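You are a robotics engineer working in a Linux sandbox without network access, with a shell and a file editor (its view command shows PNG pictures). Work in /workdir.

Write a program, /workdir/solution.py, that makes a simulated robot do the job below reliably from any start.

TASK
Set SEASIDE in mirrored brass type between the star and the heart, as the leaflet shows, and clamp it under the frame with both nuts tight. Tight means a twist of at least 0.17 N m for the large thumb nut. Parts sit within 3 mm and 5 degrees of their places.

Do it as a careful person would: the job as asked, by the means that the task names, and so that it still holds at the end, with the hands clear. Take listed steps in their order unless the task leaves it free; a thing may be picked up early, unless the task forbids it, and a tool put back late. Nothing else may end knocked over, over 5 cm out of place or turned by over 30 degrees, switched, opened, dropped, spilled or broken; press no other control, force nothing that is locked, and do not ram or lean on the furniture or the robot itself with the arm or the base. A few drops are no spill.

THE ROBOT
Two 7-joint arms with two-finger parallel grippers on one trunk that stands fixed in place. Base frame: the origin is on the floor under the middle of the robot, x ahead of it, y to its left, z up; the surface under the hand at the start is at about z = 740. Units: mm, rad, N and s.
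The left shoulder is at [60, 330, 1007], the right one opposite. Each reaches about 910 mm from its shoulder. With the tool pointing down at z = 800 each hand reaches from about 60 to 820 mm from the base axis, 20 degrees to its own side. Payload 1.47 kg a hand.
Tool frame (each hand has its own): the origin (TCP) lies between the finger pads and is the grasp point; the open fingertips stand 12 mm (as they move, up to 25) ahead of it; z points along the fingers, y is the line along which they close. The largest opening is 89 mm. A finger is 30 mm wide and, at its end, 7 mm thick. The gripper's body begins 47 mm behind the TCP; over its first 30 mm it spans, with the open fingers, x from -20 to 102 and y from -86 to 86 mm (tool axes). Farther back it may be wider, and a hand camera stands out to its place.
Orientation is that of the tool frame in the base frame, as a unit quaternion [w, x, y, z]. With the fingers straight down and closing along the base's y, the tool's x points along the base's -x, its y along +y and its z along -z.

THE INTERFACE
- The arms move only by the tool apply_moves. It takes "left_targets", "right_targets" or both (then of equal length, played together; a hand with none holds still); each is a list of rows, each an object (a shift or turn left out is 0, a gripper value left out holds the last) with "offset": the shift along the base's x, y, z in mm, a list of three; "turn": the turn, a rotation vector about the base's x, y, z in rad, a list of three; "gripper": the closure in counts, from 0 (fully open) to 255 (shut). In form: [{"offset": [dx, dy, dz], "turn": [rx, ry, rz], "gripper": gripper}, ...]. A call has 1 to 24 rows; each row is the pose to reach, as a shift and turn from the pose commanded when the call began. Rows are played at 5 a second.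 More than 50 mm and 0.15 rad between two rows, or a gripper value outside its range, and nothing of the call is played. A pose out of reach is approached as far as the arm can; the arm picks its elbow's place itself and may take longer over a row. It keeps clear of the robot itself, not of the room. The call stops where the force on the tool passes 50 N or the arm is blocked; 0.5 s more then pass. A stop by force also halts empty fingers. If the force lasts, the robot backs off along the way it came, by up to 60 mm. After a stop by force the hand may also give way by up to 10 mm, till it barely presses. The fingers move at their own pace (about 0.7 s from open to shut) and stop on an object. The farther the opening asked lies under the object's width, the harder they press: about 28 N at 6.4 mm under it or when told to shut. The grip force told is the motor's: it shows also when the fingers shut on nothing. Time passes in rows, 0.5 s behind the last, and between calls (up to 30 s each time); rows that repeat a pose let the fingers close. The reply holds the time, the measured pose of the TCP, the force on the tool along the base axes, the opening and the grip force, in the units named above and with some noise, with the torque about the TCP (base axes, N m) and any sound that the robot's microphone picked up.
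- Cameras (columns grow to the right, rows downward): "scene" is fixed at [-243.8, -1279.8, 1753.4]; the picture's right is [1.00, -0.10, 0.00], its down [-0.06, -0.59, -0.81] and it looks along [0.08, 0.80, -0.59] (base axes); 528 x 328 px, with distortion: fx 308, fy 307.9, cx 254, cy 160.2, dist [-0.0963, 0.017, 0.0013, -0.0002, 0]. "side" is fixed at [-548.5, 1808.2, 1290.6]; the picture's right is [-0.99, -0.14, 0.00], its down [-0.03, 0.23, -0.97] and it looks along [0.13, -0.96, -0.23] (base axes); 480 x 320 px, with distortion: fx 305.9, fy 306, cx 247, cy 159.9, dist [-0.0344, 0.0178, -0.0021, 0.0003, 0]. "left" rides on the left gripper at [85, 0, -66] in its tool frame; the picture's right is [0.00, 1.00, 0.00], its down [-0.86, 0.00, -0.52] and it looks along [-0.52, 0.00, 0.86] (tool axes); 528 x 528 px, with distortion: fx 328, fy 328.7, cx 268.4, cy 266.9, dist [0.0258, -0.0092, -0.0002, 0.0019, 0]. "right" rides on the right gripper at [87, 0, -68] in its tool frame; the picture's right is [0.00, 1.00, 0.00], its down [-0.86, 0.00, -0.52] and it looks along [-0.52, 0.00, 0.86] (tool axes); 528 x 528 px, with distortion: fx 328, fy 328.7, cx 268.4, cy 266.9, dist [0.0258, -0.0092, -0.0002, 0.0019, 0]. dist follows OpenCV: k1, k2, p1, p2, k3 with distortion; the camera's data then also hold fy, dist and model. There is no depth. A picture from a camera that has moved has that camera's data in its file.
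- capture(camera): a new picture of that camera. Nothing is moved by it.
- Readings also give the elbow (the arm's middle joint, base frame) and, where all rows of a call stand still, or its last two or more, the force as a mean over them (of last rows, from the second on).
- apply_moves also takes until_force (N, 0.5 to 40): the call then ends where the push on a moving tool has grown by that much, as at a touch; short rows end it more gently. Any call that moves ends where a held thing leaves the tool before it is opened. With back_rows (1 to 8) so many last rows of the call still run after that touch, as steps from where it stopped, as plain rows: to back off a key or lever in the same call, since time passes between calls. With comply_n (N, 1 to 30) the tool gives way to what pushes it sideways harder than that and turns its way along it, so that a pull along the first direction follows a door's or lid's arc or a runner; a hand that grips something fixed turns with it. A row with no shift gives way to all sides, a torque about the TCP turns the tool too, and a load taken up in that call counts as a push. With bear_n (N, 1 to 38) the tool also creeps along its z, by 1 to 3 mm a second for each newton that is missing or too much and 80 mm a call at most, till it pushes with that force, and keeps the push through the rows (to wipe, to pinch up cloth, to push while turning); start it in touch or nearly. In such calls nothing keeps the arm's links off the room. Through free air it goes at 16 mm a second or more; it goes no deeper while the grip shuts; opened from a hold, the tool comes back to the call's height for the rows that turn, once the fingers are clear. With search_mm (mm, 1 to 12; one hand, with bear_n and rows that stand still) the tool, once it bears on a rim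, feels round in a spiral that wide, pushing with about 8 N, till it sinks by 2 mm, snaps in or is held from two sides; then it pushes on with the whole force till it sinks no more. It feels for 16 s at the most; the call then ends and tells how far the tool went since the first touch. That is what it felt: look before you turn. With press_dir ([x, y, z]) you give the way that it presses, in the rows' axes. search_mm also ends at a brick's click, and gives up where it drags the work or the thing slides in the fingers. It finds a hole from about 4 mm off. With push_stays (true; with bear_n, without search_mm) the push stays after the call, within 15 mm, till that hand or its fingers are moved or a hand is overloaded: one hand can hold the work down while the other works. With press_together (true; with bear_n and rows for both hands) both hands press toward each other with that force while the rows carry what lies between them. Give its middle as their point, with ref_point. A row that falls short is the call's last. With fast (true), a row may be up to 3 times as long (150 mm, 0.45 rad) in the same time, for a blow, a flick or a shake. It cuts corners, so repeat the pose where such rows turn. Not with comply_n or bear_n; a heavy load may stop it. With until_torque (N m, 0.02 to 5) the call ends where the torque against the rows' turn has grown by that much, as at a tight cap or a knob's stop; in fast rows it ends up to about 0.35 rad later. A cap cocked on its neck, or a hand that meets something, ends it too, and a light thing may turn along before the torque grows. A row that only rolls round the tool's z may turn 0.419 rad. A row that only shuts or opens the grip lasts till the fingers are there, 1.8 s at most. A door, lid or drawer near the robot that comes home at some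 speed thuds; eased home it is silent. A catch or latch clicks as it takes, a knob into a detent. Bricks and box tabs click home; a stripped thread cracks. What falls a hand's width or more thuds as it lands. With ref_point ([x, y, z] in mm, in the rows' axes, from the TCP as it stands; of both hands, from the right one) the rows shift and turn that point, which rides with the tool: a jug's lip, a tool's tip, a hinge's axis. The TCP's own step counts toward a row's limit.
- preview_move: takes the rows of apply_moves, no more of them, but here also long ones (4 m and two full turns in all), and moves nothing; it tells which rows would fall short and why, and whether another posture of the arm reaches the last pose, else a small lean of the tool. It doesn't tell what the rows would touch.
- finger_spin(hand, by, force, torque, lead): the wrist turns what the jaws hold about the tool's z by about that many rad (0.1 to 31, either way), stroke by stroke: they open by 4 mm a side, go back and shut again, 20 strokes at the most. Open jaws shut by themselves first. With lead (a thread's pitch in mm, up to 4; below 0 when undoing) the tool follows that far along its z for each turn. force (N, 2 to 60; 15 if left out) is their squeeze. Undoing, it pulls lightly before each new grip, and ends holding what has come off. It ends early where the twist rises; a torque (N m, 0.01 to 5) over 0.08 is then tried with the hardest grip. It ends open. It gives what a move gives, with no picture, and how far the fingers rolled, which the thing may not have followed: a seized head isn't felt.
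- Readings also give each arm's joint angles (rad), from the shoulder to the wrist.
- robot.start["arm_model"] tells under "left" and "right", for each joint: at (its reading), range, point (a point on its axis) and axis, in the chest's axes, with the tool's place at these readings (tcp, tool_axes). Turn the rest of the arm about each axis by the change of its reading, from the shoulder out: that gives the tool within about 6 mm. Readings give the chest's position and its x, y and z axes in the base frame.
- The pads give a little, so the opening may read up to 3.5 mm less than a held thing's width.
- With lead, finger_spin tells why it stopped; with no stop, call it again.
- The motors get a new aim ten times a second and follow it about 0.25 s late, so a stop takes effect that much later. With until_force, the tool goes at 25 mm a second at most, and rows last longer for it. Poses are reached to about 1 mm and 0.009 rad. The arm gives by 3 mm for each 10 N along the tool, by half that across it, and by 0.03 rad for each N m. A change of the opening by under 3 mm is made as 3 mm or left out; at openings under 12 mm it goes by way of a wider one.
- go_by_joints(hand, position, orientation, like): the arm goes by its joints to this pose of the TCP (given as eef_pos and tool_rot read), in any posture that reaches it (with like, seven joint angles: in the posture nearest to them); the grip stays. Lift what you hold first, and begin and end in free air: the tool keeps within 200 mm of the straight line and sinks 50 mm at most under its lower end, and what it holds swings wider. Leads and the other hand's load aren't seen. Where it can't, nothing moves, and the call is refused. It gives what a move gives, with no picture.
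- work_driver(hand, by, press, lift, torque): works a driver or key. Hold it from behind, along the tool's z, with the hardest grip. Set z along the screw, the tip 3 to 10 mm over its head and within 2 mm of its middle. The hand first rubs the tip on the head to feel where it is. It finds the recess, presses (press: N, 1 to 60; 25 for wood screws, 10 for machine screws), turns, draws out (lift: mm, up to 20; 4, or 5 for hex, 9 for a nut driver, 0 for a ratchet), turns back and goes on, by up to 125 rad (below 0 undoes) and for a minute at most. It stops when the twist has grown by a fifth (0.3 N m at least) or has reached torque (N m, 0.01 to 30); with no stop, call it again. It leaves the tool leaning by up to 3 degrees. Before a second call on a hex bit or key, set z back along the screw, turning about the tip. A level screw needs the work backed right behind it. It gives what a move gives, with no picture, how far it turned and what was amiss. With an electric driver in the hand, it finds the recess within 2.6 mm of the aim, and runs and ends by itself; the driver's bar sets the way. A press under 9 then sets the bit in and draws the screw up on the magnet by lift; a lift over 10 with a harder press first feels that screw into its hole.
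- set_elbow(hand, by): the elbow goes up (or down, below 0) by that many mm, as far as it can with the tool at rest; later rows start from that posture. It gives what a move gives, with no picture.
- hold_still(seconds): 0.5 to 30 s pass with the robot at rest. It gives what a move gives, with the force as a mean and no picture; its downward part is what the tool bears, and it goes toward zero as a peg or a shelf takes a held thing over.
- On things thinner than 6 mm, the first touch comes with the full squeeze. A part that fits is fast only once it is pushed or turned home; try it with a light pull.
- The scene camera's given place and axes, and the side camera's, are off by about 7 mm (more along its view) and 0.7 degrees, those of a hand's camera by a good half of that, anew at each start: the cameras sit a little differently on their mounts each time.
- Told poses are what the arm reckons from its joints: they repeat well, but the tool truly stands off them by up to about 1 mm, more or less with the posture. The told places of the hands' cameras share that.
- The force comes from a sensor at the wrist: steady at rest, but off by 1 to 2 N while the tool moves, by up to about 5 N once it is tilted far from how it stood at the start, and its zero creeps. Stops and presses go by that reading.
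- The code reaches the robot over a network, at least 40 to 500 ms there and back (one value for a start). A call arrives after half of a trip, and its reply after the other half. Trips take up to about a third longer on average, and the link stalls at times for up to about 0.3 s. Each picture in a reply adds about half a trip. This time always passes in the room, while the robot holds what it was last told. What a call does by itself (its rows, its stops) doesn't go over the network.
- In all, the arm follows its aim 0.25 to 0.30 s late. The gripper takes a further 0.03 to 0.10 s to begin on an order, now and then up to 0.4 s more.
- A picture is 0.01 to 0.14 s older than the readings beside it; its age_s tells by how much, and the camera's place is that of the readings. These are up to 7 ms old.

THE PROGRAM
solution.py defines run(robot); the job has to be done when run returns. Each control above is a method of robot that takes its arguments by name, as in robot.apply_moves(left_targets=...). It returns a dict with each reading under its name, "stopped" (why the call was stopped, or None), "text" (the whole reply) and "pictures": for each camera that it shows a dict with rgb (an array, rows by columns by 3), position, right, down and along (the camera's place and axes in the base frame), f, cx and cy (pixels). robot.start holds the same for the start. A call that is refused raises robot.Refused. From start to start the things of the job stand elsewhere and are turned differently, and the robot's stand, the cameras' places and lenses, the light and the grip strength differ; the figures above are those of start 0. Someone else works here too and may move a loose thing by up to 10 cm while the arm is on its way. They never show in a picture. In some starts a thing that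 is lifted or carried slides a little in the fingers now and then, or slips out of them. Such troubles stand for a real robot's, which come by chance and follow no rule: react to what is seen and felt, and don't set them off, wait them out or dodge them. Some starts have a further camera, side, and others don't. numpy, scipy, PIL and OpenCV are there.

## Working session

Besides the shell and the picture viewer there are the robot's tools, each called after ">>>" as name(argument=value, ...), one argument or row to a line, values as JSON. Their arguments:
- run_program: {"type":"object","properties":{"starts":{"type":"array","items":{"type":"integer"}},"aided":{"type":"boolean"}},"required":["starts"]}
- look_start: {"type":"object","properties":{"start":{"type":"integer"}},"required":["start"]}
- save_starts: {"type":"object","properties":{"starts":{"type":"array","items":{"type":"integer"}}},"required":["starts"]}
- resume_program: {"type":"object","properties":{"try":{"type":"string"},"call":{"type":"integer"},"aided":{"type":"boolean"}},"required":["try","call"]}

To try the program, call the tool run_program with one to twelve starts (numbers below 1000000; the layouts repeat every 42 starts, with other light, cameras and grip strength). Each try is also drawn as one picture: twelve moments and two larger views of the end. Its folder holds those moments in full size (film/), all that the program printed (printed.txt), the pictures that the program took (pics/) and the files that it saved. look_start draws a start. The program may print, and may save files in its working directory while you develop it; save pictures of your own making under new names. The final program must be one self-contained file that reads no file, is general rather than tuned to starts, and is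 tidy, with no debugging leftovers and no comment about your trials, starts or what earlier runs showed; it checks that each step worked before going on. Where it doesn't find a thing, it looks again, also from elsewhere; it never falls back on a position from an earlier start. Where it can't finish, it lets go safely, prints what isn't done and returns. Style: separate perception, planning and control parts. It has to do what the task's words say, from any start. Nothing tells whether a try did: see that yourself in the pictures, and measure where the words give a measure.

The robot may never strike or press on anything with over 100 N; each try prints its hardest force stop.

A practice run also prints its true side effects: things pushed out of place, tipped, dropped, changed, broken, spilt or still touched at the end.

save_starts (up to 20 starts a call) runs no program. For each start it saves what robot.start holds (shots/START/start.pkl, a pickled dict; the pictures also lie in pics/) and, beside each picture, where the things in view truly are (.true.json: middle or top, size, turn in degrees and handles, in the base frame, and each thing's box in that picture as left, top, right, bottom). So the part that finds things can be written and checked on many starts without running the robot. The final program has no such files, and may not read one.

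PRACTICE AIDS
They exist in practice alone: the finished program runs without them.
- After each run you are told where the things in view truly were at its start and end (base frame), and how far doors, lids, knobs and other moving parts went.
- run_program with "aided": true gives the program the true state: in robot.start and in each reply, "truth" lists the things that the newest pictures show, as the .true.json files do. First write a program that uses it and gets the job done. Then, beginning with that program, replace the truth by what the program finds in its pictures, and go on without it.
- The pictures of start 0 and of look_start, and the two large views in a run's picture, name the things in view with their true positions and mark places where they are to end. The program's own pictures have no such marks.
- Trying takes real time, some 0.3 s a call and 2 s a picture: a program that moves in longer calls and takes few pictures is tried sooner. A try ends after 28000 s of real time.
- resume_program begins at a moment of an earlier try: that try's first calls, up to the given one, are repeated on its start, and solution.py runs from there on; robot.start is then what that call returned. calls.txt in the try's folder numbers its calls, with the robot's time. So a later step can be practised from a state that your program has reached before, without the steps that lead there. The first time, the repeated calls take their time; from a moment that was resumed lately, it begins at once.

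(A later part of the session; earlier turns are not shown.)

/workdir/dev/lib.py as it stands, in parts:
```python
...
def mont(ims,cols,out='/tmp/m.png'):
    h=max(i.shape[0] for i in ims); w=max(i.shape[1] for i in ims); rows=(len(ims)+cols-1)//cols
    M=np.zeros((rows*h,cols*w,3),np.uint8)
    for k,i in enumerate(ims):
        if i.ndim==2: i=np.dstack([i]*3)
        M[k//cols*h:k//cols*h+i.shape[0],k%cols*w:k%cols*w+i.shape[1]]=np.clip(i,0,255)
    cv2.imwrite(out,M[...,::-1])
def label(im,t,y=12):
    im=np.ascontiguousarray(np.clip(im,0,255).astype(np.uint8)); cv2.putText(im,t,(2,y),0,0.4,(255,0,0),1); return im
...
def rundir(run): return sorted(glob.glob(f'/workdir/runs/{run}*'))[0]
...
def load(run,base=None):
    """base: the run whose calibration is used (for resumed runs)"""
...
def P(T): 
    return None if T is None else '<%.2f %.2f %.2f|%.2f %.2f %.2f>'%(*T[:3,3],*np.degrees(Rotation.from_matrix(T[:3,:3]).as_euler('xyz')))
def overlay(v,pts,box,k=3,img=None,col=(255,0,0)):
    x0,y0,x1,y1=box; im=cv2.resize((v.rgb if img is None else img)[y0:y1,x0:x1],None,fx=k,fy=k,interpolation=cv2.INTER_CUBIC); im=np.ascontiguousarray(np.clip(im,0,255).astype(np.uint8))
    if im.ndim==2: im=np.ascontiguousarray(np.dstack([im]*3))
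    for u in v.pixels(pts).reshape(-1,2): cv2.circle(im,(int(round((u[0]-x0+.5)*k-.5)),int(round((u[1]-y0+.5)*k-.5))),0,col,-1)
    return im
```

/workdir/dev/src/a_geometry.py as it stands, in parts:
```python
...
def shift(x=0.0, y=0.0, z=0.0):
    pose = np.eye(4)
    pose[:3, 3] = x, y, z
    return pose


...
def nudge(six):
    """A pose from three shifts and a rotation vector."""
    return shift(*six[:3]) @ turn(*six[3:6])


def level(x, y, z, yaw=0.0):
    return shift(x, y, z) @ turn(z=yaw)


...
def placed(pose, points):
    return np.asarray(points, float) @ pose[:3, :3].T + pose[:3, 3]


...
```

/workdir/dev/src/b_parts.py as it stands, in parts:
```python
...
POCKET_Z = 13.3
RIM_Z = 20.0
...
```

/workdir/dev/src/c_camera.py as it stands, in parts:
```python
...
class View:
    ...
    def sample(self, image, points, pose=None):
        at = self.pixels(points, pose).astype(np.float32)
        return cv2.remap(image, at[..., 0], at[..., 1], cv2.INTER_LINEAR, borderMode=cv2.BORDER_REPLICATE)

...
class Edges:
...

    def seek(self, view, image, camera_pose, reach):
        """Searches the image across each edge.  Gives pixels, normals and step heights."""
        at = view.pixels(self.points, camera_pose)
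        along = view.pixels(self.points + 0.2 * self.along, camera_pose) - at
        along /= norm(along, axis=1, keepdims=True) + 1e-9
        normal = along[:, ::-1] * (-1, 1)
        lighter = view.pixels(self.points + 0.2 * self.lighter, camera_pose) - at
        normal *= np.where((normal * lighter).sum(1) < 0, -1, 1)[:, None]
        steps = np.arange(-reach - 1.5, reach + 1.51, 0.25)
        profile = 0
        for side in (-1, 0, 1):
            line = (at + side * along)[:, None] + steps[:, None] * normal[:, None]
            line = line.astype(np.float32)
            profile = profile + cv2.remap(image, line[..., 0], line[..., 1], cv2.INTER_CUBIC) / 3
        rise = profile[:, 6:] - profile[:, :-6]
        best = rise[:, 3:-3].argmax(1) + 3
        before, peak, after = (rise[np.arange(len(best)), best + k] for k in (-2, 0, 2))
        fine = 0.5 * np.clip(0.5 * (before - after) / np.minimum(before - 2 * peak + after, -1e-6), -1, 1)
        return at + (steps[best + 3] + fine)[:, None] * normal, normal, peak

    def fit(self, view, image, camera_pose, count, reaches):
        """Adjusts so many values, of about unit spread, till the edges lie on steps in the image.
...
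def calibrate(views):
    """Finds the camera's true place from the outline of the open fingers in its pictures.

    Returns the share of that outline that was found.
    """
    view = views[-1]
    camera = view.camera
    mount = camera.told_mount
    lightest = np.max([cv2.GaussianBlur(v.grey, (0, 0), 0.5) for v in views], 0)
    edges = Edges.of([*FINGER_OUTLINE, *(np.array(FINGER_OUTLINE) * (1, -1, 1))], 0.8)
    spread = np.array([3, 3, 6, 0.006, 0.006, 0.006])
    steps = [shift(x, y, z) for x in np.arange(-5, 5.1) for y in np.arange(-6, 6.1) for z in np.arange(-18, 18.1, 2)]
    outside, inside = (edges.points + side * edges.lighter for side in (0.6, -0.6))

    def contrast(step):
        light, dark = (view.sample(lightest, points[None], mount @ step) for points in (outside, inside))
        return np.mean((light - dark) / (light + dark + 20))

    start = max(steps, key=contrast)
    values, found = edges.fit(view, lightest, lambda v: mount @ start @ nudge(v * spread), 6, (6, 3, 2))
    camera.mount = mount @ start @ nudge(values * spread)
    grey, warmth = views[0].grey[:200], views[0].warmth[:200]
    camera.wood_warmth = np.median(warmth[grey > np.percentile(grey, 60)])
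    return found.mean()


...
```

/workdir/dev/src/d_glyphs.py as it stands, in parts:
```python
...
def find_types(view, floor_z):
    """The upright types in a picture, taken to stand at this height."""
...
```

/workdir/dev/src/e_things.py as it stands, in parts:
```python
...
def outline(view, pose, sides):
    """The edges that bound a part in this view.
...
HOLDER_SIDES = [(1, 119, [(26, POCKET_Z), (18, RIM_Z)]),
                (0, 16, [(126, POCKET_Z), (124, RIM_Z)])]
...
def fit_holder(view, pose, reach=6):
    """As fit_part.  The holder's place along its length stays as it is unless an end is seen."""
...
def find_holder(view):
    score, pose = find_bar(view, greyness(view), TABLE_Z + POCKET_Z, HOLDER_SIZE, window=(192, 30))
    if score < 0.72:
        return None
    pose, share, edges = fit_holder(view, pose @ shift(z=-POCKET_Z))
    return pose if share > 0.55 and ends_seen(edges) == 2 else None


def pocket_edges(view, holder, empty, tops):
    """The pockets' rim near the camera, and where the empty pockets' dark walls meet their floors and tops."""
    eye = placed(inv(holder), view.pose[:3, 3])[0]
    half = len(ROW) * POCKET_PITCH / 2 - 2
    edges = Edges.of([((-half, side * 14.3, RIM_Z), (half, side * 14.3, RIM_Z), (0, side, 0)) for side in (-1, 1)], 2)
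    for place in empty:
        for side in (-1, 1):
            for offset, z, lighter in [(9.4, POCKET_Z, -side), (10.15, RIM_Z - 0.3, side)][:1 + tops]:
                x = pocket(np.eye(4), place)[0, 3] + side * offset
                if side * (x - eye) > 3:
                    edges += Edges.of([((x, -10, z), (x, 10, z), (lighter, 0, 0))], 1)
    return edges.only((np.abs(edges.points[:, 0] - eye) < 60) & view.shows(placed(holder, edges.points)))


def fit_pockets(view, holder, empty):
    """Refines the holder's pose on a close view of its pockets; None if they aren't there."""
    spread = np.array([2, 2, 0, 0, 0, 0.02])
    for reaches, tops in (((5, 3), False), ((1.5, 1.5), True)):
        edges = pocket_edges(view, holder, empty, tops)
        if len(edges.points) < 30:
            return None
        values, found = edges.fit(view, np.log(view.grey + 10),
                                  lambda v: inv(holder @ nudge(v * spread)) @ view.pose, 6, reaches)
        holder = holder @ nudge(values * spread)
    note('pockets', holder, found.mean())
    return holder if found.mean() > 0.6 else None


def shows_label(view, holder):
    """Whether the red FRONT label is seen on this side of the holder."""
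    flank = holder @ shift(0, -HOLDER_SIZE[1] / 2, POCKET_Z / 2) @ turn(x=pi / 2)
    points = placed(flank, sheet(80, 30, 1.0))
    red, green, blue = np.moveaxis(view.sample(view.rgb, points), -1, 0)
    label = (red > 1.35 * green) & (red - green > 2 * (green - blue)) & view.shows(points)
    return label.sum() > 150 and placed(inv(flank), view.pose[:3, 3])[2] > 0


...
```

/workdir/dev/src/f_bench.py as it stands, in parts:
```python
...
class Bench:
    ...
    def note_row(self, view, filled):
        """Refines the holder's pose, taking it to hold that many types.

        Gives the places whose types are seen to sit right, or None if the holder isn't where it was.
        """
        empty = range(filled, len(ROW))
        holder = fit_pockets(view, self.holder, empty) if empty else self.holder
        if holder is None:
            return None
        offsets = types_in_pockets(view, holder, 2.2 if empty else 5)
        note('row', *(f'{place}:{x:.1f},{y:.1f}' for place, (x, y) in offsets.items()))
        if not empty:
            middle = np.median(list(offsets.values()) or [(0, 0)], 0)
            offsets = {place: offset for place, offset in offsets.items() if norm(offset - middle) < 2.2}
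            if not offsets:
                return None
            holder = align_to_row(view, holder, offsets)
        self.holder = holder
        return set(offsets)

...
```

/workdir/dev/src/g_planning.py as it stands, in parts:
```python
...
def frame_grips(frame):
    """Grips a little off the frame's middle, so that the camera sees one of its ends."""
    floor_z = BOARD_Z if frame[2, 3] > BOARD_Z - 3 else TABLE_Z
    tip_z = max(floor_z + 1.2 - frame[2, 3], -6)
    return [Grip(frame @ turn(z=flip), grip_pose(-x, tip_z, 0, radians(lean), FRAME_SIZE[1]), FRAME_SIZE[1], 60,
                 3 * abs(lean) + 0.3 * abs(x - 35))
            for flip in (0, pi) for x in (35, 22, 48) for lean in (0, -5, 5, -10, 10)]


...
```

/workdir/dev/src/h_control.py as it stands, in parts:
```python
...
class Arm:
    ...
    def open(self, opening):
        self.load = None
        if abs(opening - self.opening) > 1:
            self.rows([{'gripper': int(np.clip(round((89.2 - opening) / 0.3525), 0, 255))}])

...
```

View /tmp/m.png

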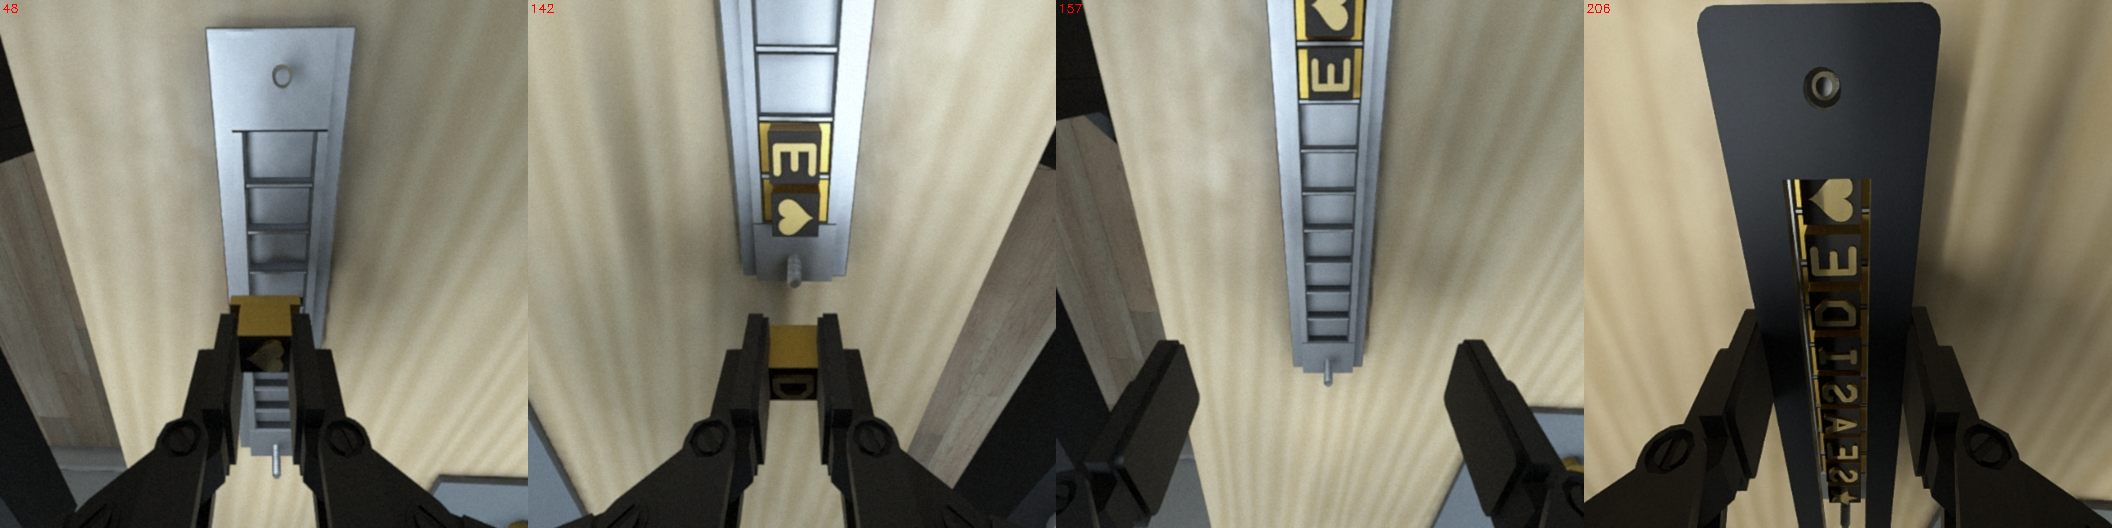

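```bash
cd /workdir/dev && grep -h "type holder" /workdir/runs/019_start[35]/trace.txt | cut -c1-60; sed -n '/snapshot lay_frame/,/SETBACK/p' /workdir/runs/019_start5/trace.txt | cut -c1-170| head -36; cat > /tmp/b.py <<'E'
from lib import *
ims=[]
V=load('019_start6'); v=V[34]
H=find_holder(v); f,s,e=fit_holder(v,H); print(P(H),P(f),s,[t for t in v.truth if 'holder' in t['name']])
T=level(399.5,-53,740,radians(94.4))
ims.append(overlay(v,placed(H,e.points),(100,60,450,260),3)); ims.append(overlay(v,placed(T,outline(v,T,HOLDER_SIDES).points),(100,60,450,260),3,img=3*(v.rgb[...,0]-v.rgb[...,2])+80))
mont(ims,1)
v=V[142]; H=level(399.6,-51.5,740,radians(-85.6)); print([(t.glyph,P(inv(H)@t.pose),t.score) for t in find_types(v,753.3)])
E
python3 -c "import sys; sys.path.insert(0,'.'); exec(open('/tmp/b.py').read())"
```

```text
T 33 type holder(399.0, -85.0, 760.0) y-86.0 t0
T 272 type holder(399.0, -86.0, 760.0) y-86.0 t0; letter e t
T 33 type holder(400.0, -31.0, 760.0) y-97.0 t0
T 234 type holder(399.0, -31.0, 760.0) y-98.0 t0; star type(
# 234 snapshot lay_frame
. 235 go_by_joints l  444.3 [349.6, 479.6, 999.6] F [0.1, -0.2, -0.2] w 30.3 0.1  
# 235 plan <721.4 -320.8 755.3|0.0 0.0 -89.4> <-35.0 0.0 16.9|180.0 0.0 180.0> 60 2.94
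. 236 go_by_joints r  447.6 [721.0, -286.7, 900.1] F [-0.6, -0.1, 0.2] w 88.7 0.0  
. 237 apply_moves r  449.9 [721.5, -285.6, 900.1] F [-0.9, 0.0, 0.3] w 59.8 0.0  
# 239 frame <722.3 -320.4 756.0|0.0 0.0 90.5> 0.58 2
# 239 plan <722.3 -320.4 756.0|0.0 0.0 -89.5> <-35.0 0.0 16.9|180.0 0.0 180.0> 60 0.33
. 240 apply_moves r  453.0 [721.8, -285.6, 858.0] F [-0.1, -0.1, 1.3] w 59.8 0.0  
. 241 apply_moves r {'until_force': 5} 457.5 [721.6, -285.7, 772.9] F [-0.3, -0.2, 1.0] w 59.8 0.1  
. 242 apply_moves r  459.5 [721.7, -285.7, 773.3] F [-0.1, 0.0, 0.9] w 43.9 22.2  
. 243 apply_moves r  460.8 [721.6, -285.5, 807.0] F [-0.5, 0.0, -0.8] w 43.9 23.4  
T 245 clamp frame(722.0, -320.0, 793.0) y-89.0 t0
# 245 held frame <0.1 0.1 -0.6|0.1 0.3 0.1> 0.98 1
. 246 apply_moves r  467.3 [403.3, 5.3, 807.4] F [-0.5, -0.6, -0.5] w 43.9 22.1  
T 248 clamp frame(399.0, -29.0, 793.0) y-97.0 t0
# 248 held frame <0.0 -0.0 -0.1|-0.0 0.0 -0.0> 0.98 1
# 248 row 5:1.0,1.0 2:1.7,1.3 1:2.1,1.3 0:1.6,1.3
# 248 off <-1.6 -0.9 29.6|0.1 -0.0 0.3>
. 249 apply_moves r  471.1 [404.2, 2.6, 801.9] F [-0.6, -0.1, -0.9] w 43.9 23.0  
T 251 clamp frame(400.0, -31.0, 788.0) y-97.0 t0
# 251 held frame <0.0 -0.0 0.0|0.0 -0.0 -0.0> 0.97 1
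# 251 row 5:-0.5,-0.1 3:0.2,0.0 2:0.1,0.0 1:0.5,0.0 0:0.1,-0.1
# 251 off <0.5 0.1 23.8|0.2 -0.1 0.2>
. 252 apply_moves r  474.8 [404.3, 2.6, 801.5] F [-0.5, 0.0, -0.7] w 43.9 22.7  
. 253 apply_moves r {'until_force': 4} 478.0 [404.5, 3.2, 784.2] F [-0.6, -0.5, 1.0] w 43.9 22.6 row 12: TOUCH 
# 253 frame in 6.50 <-0.1 0.2 6.6|0.0 -0.2 0.2>
T 255 star type(388.0, -114.0, 766.0) y-97.0 t1; clamp frame(400.0, -31.0, 773.0) y-97.0 t5
# 255 held frame <0.1 -0.1 2.9|0.1 -4.1 -0.2> 0.88 1
# 255 ends [[-111.61 -0.02 1.28] [111.76 0.22 18.04]]
# 255 SETBACK lay_frame [] the frame does not go down over the types
# 260 snapshot lay_frame
. 261 go_by_joints r  493.3 [539.5, -285.3, 1080.7] F [-0.6, -0.6, 0.1] w 59.8 0.0  
. 262 apply_moves r  494.6 [539.9, -285.4, 1080.5] F [-0.4, -0.3, 0.3] w 88.1 0.2  
T 264 star type(388.0, -114.0, 766.0) y-97.0 t0; clamp frame(723.0, -320.0, 759.0) y-89.0 t0
# 264 plan <722.5 -320.1 755.5|0.0 0.0 -89.3> <-35.0 0.0 16.9|180.0 0.0 180.0> 60 3.55
. 265 go_by_joints r  499.5 [722.3, -285.0, 900.2] F [-0.4, -0.1, 0.7] w 88.1 0.1  
<394.80 -51.64 740.00|0.00 0.00 94.08> <394.81 -51.64 740.00|0.00 0.00 94.08> 1.0 [{'name': 'type holder', 'centre': [400.0, -54.0, 760.0], 'size': [252.0, 52.0, 40.0], 'yaw': -86.0, 'tilt': 0, 'foot_top_z': [740.0, 780.0]}]
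[('E', '<-60.89 0.30 13.30|0.00 0.00 0.53>', np.float64(0.9862630943884376)), ('heart', '<-81.70 -0.10 13.30|0.00 0.00 0.08>', np.float64(0.9863102683073367))]
```

View /tmp/m.png

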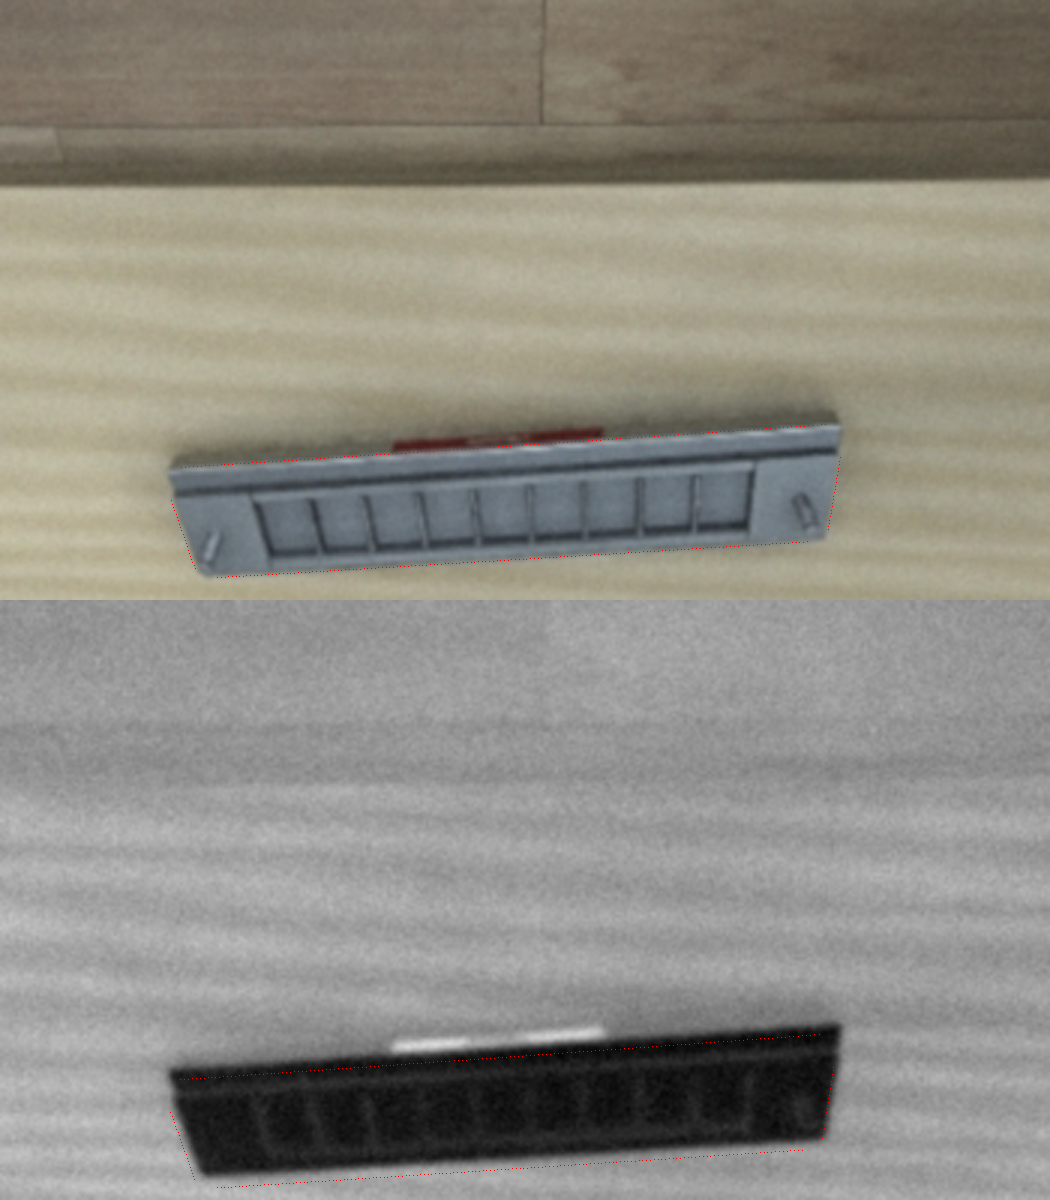

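```bash
cd /workdir/dev && cat > ed.py <<'E'
def sub(f,a,b,c=1):
    s=open('/workdir/dev/src/'+f).read(); assert s.count(a)>=1,(f,a); open('/workdir/dev/src/'+f,'w').write(s.replace(a,b,c))
def between(f,a,b,new):
    s=open('/workdir/dev/src/'+f).read(); i=s.index(a); j=s.index(b,i) if b else len(s); open('/workdir/dev/src/'+f,'w').write(s[:i]+new+s[j:])
E
python3 - <<'E'
from ed import *
sub('c_camera.py','''    def seek(self''','''    def contrast(self, view, image, camera_pose):
        light, dark = (view.sample(image, (self.points + side * self.lighter)[None], camera_pose) for side in (0.6, -0.6))
        return np.mean((light - dark) / (light + dark + 20))

    def seek(self''')
between('c_camera.py','    outside, inside = (edges.points','    values, found = edges.fit','''    start = max(steps, key=lambda step: edges.contrast(view, lightest, mount @ step))
''')
between('e_things.py','def fit_pockets','def shows_label','''def fit_pockets(view, holder, empty):
    """Refines the holder's pose on a close view of its pockets; None if they aren't there."""
    spread = np.array([2, 2, 0, 0, 0, 0.02])
    edges = pocket_edges(view, holder, empty)
    if len(edges.points) < 30:
        return None
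    offsets = sorted(np.arange(-7, 7.1, 0.5), key=abs)
    has_walls = np.any(edges.lighter[:, 0])
    holder = max((holder @ shift(x, y) for x in (offsets if has_walls else [0]) for y in offsets),
                 key=lambda pose: edges.contrast(view, view.grey, inv(pose) @ view.pose))
    edges = pocket_edges(view, holder, empty)
    values, found = edges.fit(view, np.log(view.grey + 10),
                              lambda v: inv(holder @ nudge(v * spread)) @ view.pose, 6, (2, 1.5, 1.5))
    note('pockets', holder @ nudge(values * spread), found.mean())
    return holder @ nudge(values * spread) if found.mean() > 0.6 else None


''')
sub('e_things.py','def pocket_edges(view, holder, empty, tops):','def pocket_edges(view, holder, empty):')
sub('e_things.py','in [(9.4, POCKET_Z, -side), (10.15, RIM_Z - 0.3, side)][:1 + tops]:','in ((9.4, POCKET_Z, -side), (10.15, RIM_Z - 0.3, side)):')
sub('f_bench.py','2.2 if empty else 5','2.2 if empty else 8')
sub('g_planning.py','0.3 * abs(x - 35))','0.3 * abs(x - 15))')
sub('g_planning.py','for x in (35, 22, 48)','for x in (15, 28, 41)')
sub('g_planning.py','sees one of its ends','sees an end of its window')
E
cat > /tmp/b.py <<'E'
from lib import *
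import re
def note(*a): global last; last=a
rng=np.random.default_rng(0)
for run in ('019_start3','019_start4','019_start5','019_start6'):
    V=load(run); tr=open(rundir(run)+'/trace.txt').read(); place=0; out=[]
    for l in tr.split('\n'):
        m=re.match(r'# \d+ snapshot set_type (\d)',l)
        if m: place=int(m[1])
        m=re.match(r'# (\d+) pockets <(\S+) (\S+) 740.0\|0.0 0.0 (\S+)> (\S+)',l)
        if m:
            v=V[int(m[1])]; H=level(float(m[2]),float(m[3]),740,radians(float(m[4]))); f=place if v.opening<20 else place+1
            if float(m[5])<0.6: H=level(399.5,-53,740,radians(-85.6))
            R=[fit_pockets(v,H@level(*rng.uniform(-5,5,2),0,rng.uniform(-.01,.01)),range(f,9)) for _ in range(4)]
            if any(r is None for r in R): out.append(f'{m[1]}:NONE{sum(r is None for r in R)}'); continue
            d=np.array([placed(inv(H),placed(r,((place-4)*21.2,0,0)))[:2]-((place-4)*21.2,0) for r in R])
            out.append('%s:%.1f,%.1f/%.2f'%(m[1],*np.abs(d).max(0),last[-1]))
    print(run,*out)
E
python3 -c "import sys; sys.path.insert(0,'.'); exec(open('/tmp/b.py').read())"
```

```text
Traceback (most recent call last):
  File "<string>", line 1, in <module>
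    import sys; sys.path.insert(0,'.'); exec(open('/tmp/b.py').read())
                                        ~~~~^^^^^^^^^^^^^^^^^^^^^^^^^^
  File "<string>", line 14, in <module>
  File "/workdir/dev/src/e_things.py", line 142, in fit_pockets
    note('pockets', holder @ nudge(values * spread), found.mean())
    ^^^^
NameError: name 'note' is not defined. Did you mean: 'None'?
```

```bash
cd /workdir/dev && cat >> lib.py <<'E'
NOTES=[]
def note(*a): NOTES.append(a)
def tag(*a): pass
E
cat > py <<'E'
#!/bin/bash
cd /workdir/dev; python3 -c "import sys; sys.path.insert(0,'.'); exec(open('$1').read())" | sed 's/np.float64//g'
E
chmod +x py; sed -i '/^def note/d; s/last\[-1\]/NOTES[-1][-1]/' /tmp/b.py; ./py /tmp/b.py
```

```text
019_start3 47:0.0,0.1/1.00 54:0.0,0.0/0.84 64:0.1,0.0/0.97 71:0.0,0.0/1.00 82:0.0,0.0/0.98 89:0.0,0.0/1.00 99:0.1,0.0/1.00 106:0.0,0.0/1.00 116:0.0,0.0/1.00 123:0.0,0.0/1.00 133:0.0,0.0/1.00 141:4.6,0.0/1.00 151:0.0,0.0/0.99 158:0.0,0.0/1.00 168:0.0,0.0/1.00 175:0.0,0.1/1.00 185:0.0,0.1/1.00
019_start4 47:0.1,0.0/1.00 54:0.0,0.0/1.00 64:0.0,0.1/1.00 71:0.0,0.0/1.00 82:0.4,0.1/0.85 89:0.0,0.0/1.00 99:0.0,0.0/1.00 106:0.0,0.0/0.97 116:0.0,0.0/1.00 123:0.1,0.0/1.00 133:0.0,0.0/0.92 140:0.0,0.0/1.00 150:0.0,0.0/1.00 157:0.0,0.1/1.00 167:0.0,0.0/0.86 175:4.1,0.0/0.97 185:0.0,0.1/1.00
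019_start5 47:0.0,0.0/0.86 54:0.1,0.0/1.00 64:0.0,0.0/0.90 71:0.0,0.0/1.00 82:0.2,0.0/0.87 89:0.0,0.0/0.87 99:0.0,0.0/0.87 106:0.0,0.0/1.00 116:0.0,0.0/0.74 123:0.0,0.0/0.77 133:0.0,0.0/0.87 140:0.0,0.0/0.90 150:0.0,0.1/0.82 157:0.0,0.0/0.98 170:0.4,0.1/0.87 209:0.0,0.1/0.85 216:0.0,0.0/1.00 226:0.0,0.0/1.00
019_start6 48:0.1,0.2/1.00 63:0.3,0.0/1.00 73:0.0,0.0/1.00 96:0.0,0.0/0.99 103:0.0,0.0/1.00 113:0.0,0.1/1.00 120:0.0,0.0/1.00 142:2.5,0.0/0.97 157:0.7,0.3/1.00 167:0.8,0.0/1.00 177:0.8,0.4/1.00
```

```bash
cd /workdir/dev && grep -h seated /workdir/runs/019*/trace.txt; cat > /tmp/b.py <<'E'
from lib import *
ims=[]
V=load('019_start5')
for n in (290,298,343,413): ims.append(label(V[n].rgb,str(n)))
V=load('019_start3')
for n in sorted(V)[-4:]: ims.append(label(V[n].rgb,str(n)))
mont(ims,4)
E
./py /tmp/b.py
```

```text
# 272 seated <-0.5 -0.7 -0.2|0.0 0.0 90.0>
# 329 seated <0.7 -0.2 0.1|0.0 0.0 90.0>
# 350 seated <-0.5 -0.2 0.2|0.0 0.0 90.0>
# 343 seated <-0.1 0.0 -0.3|0.0 0.0 90.0>
# 413 seated None
```

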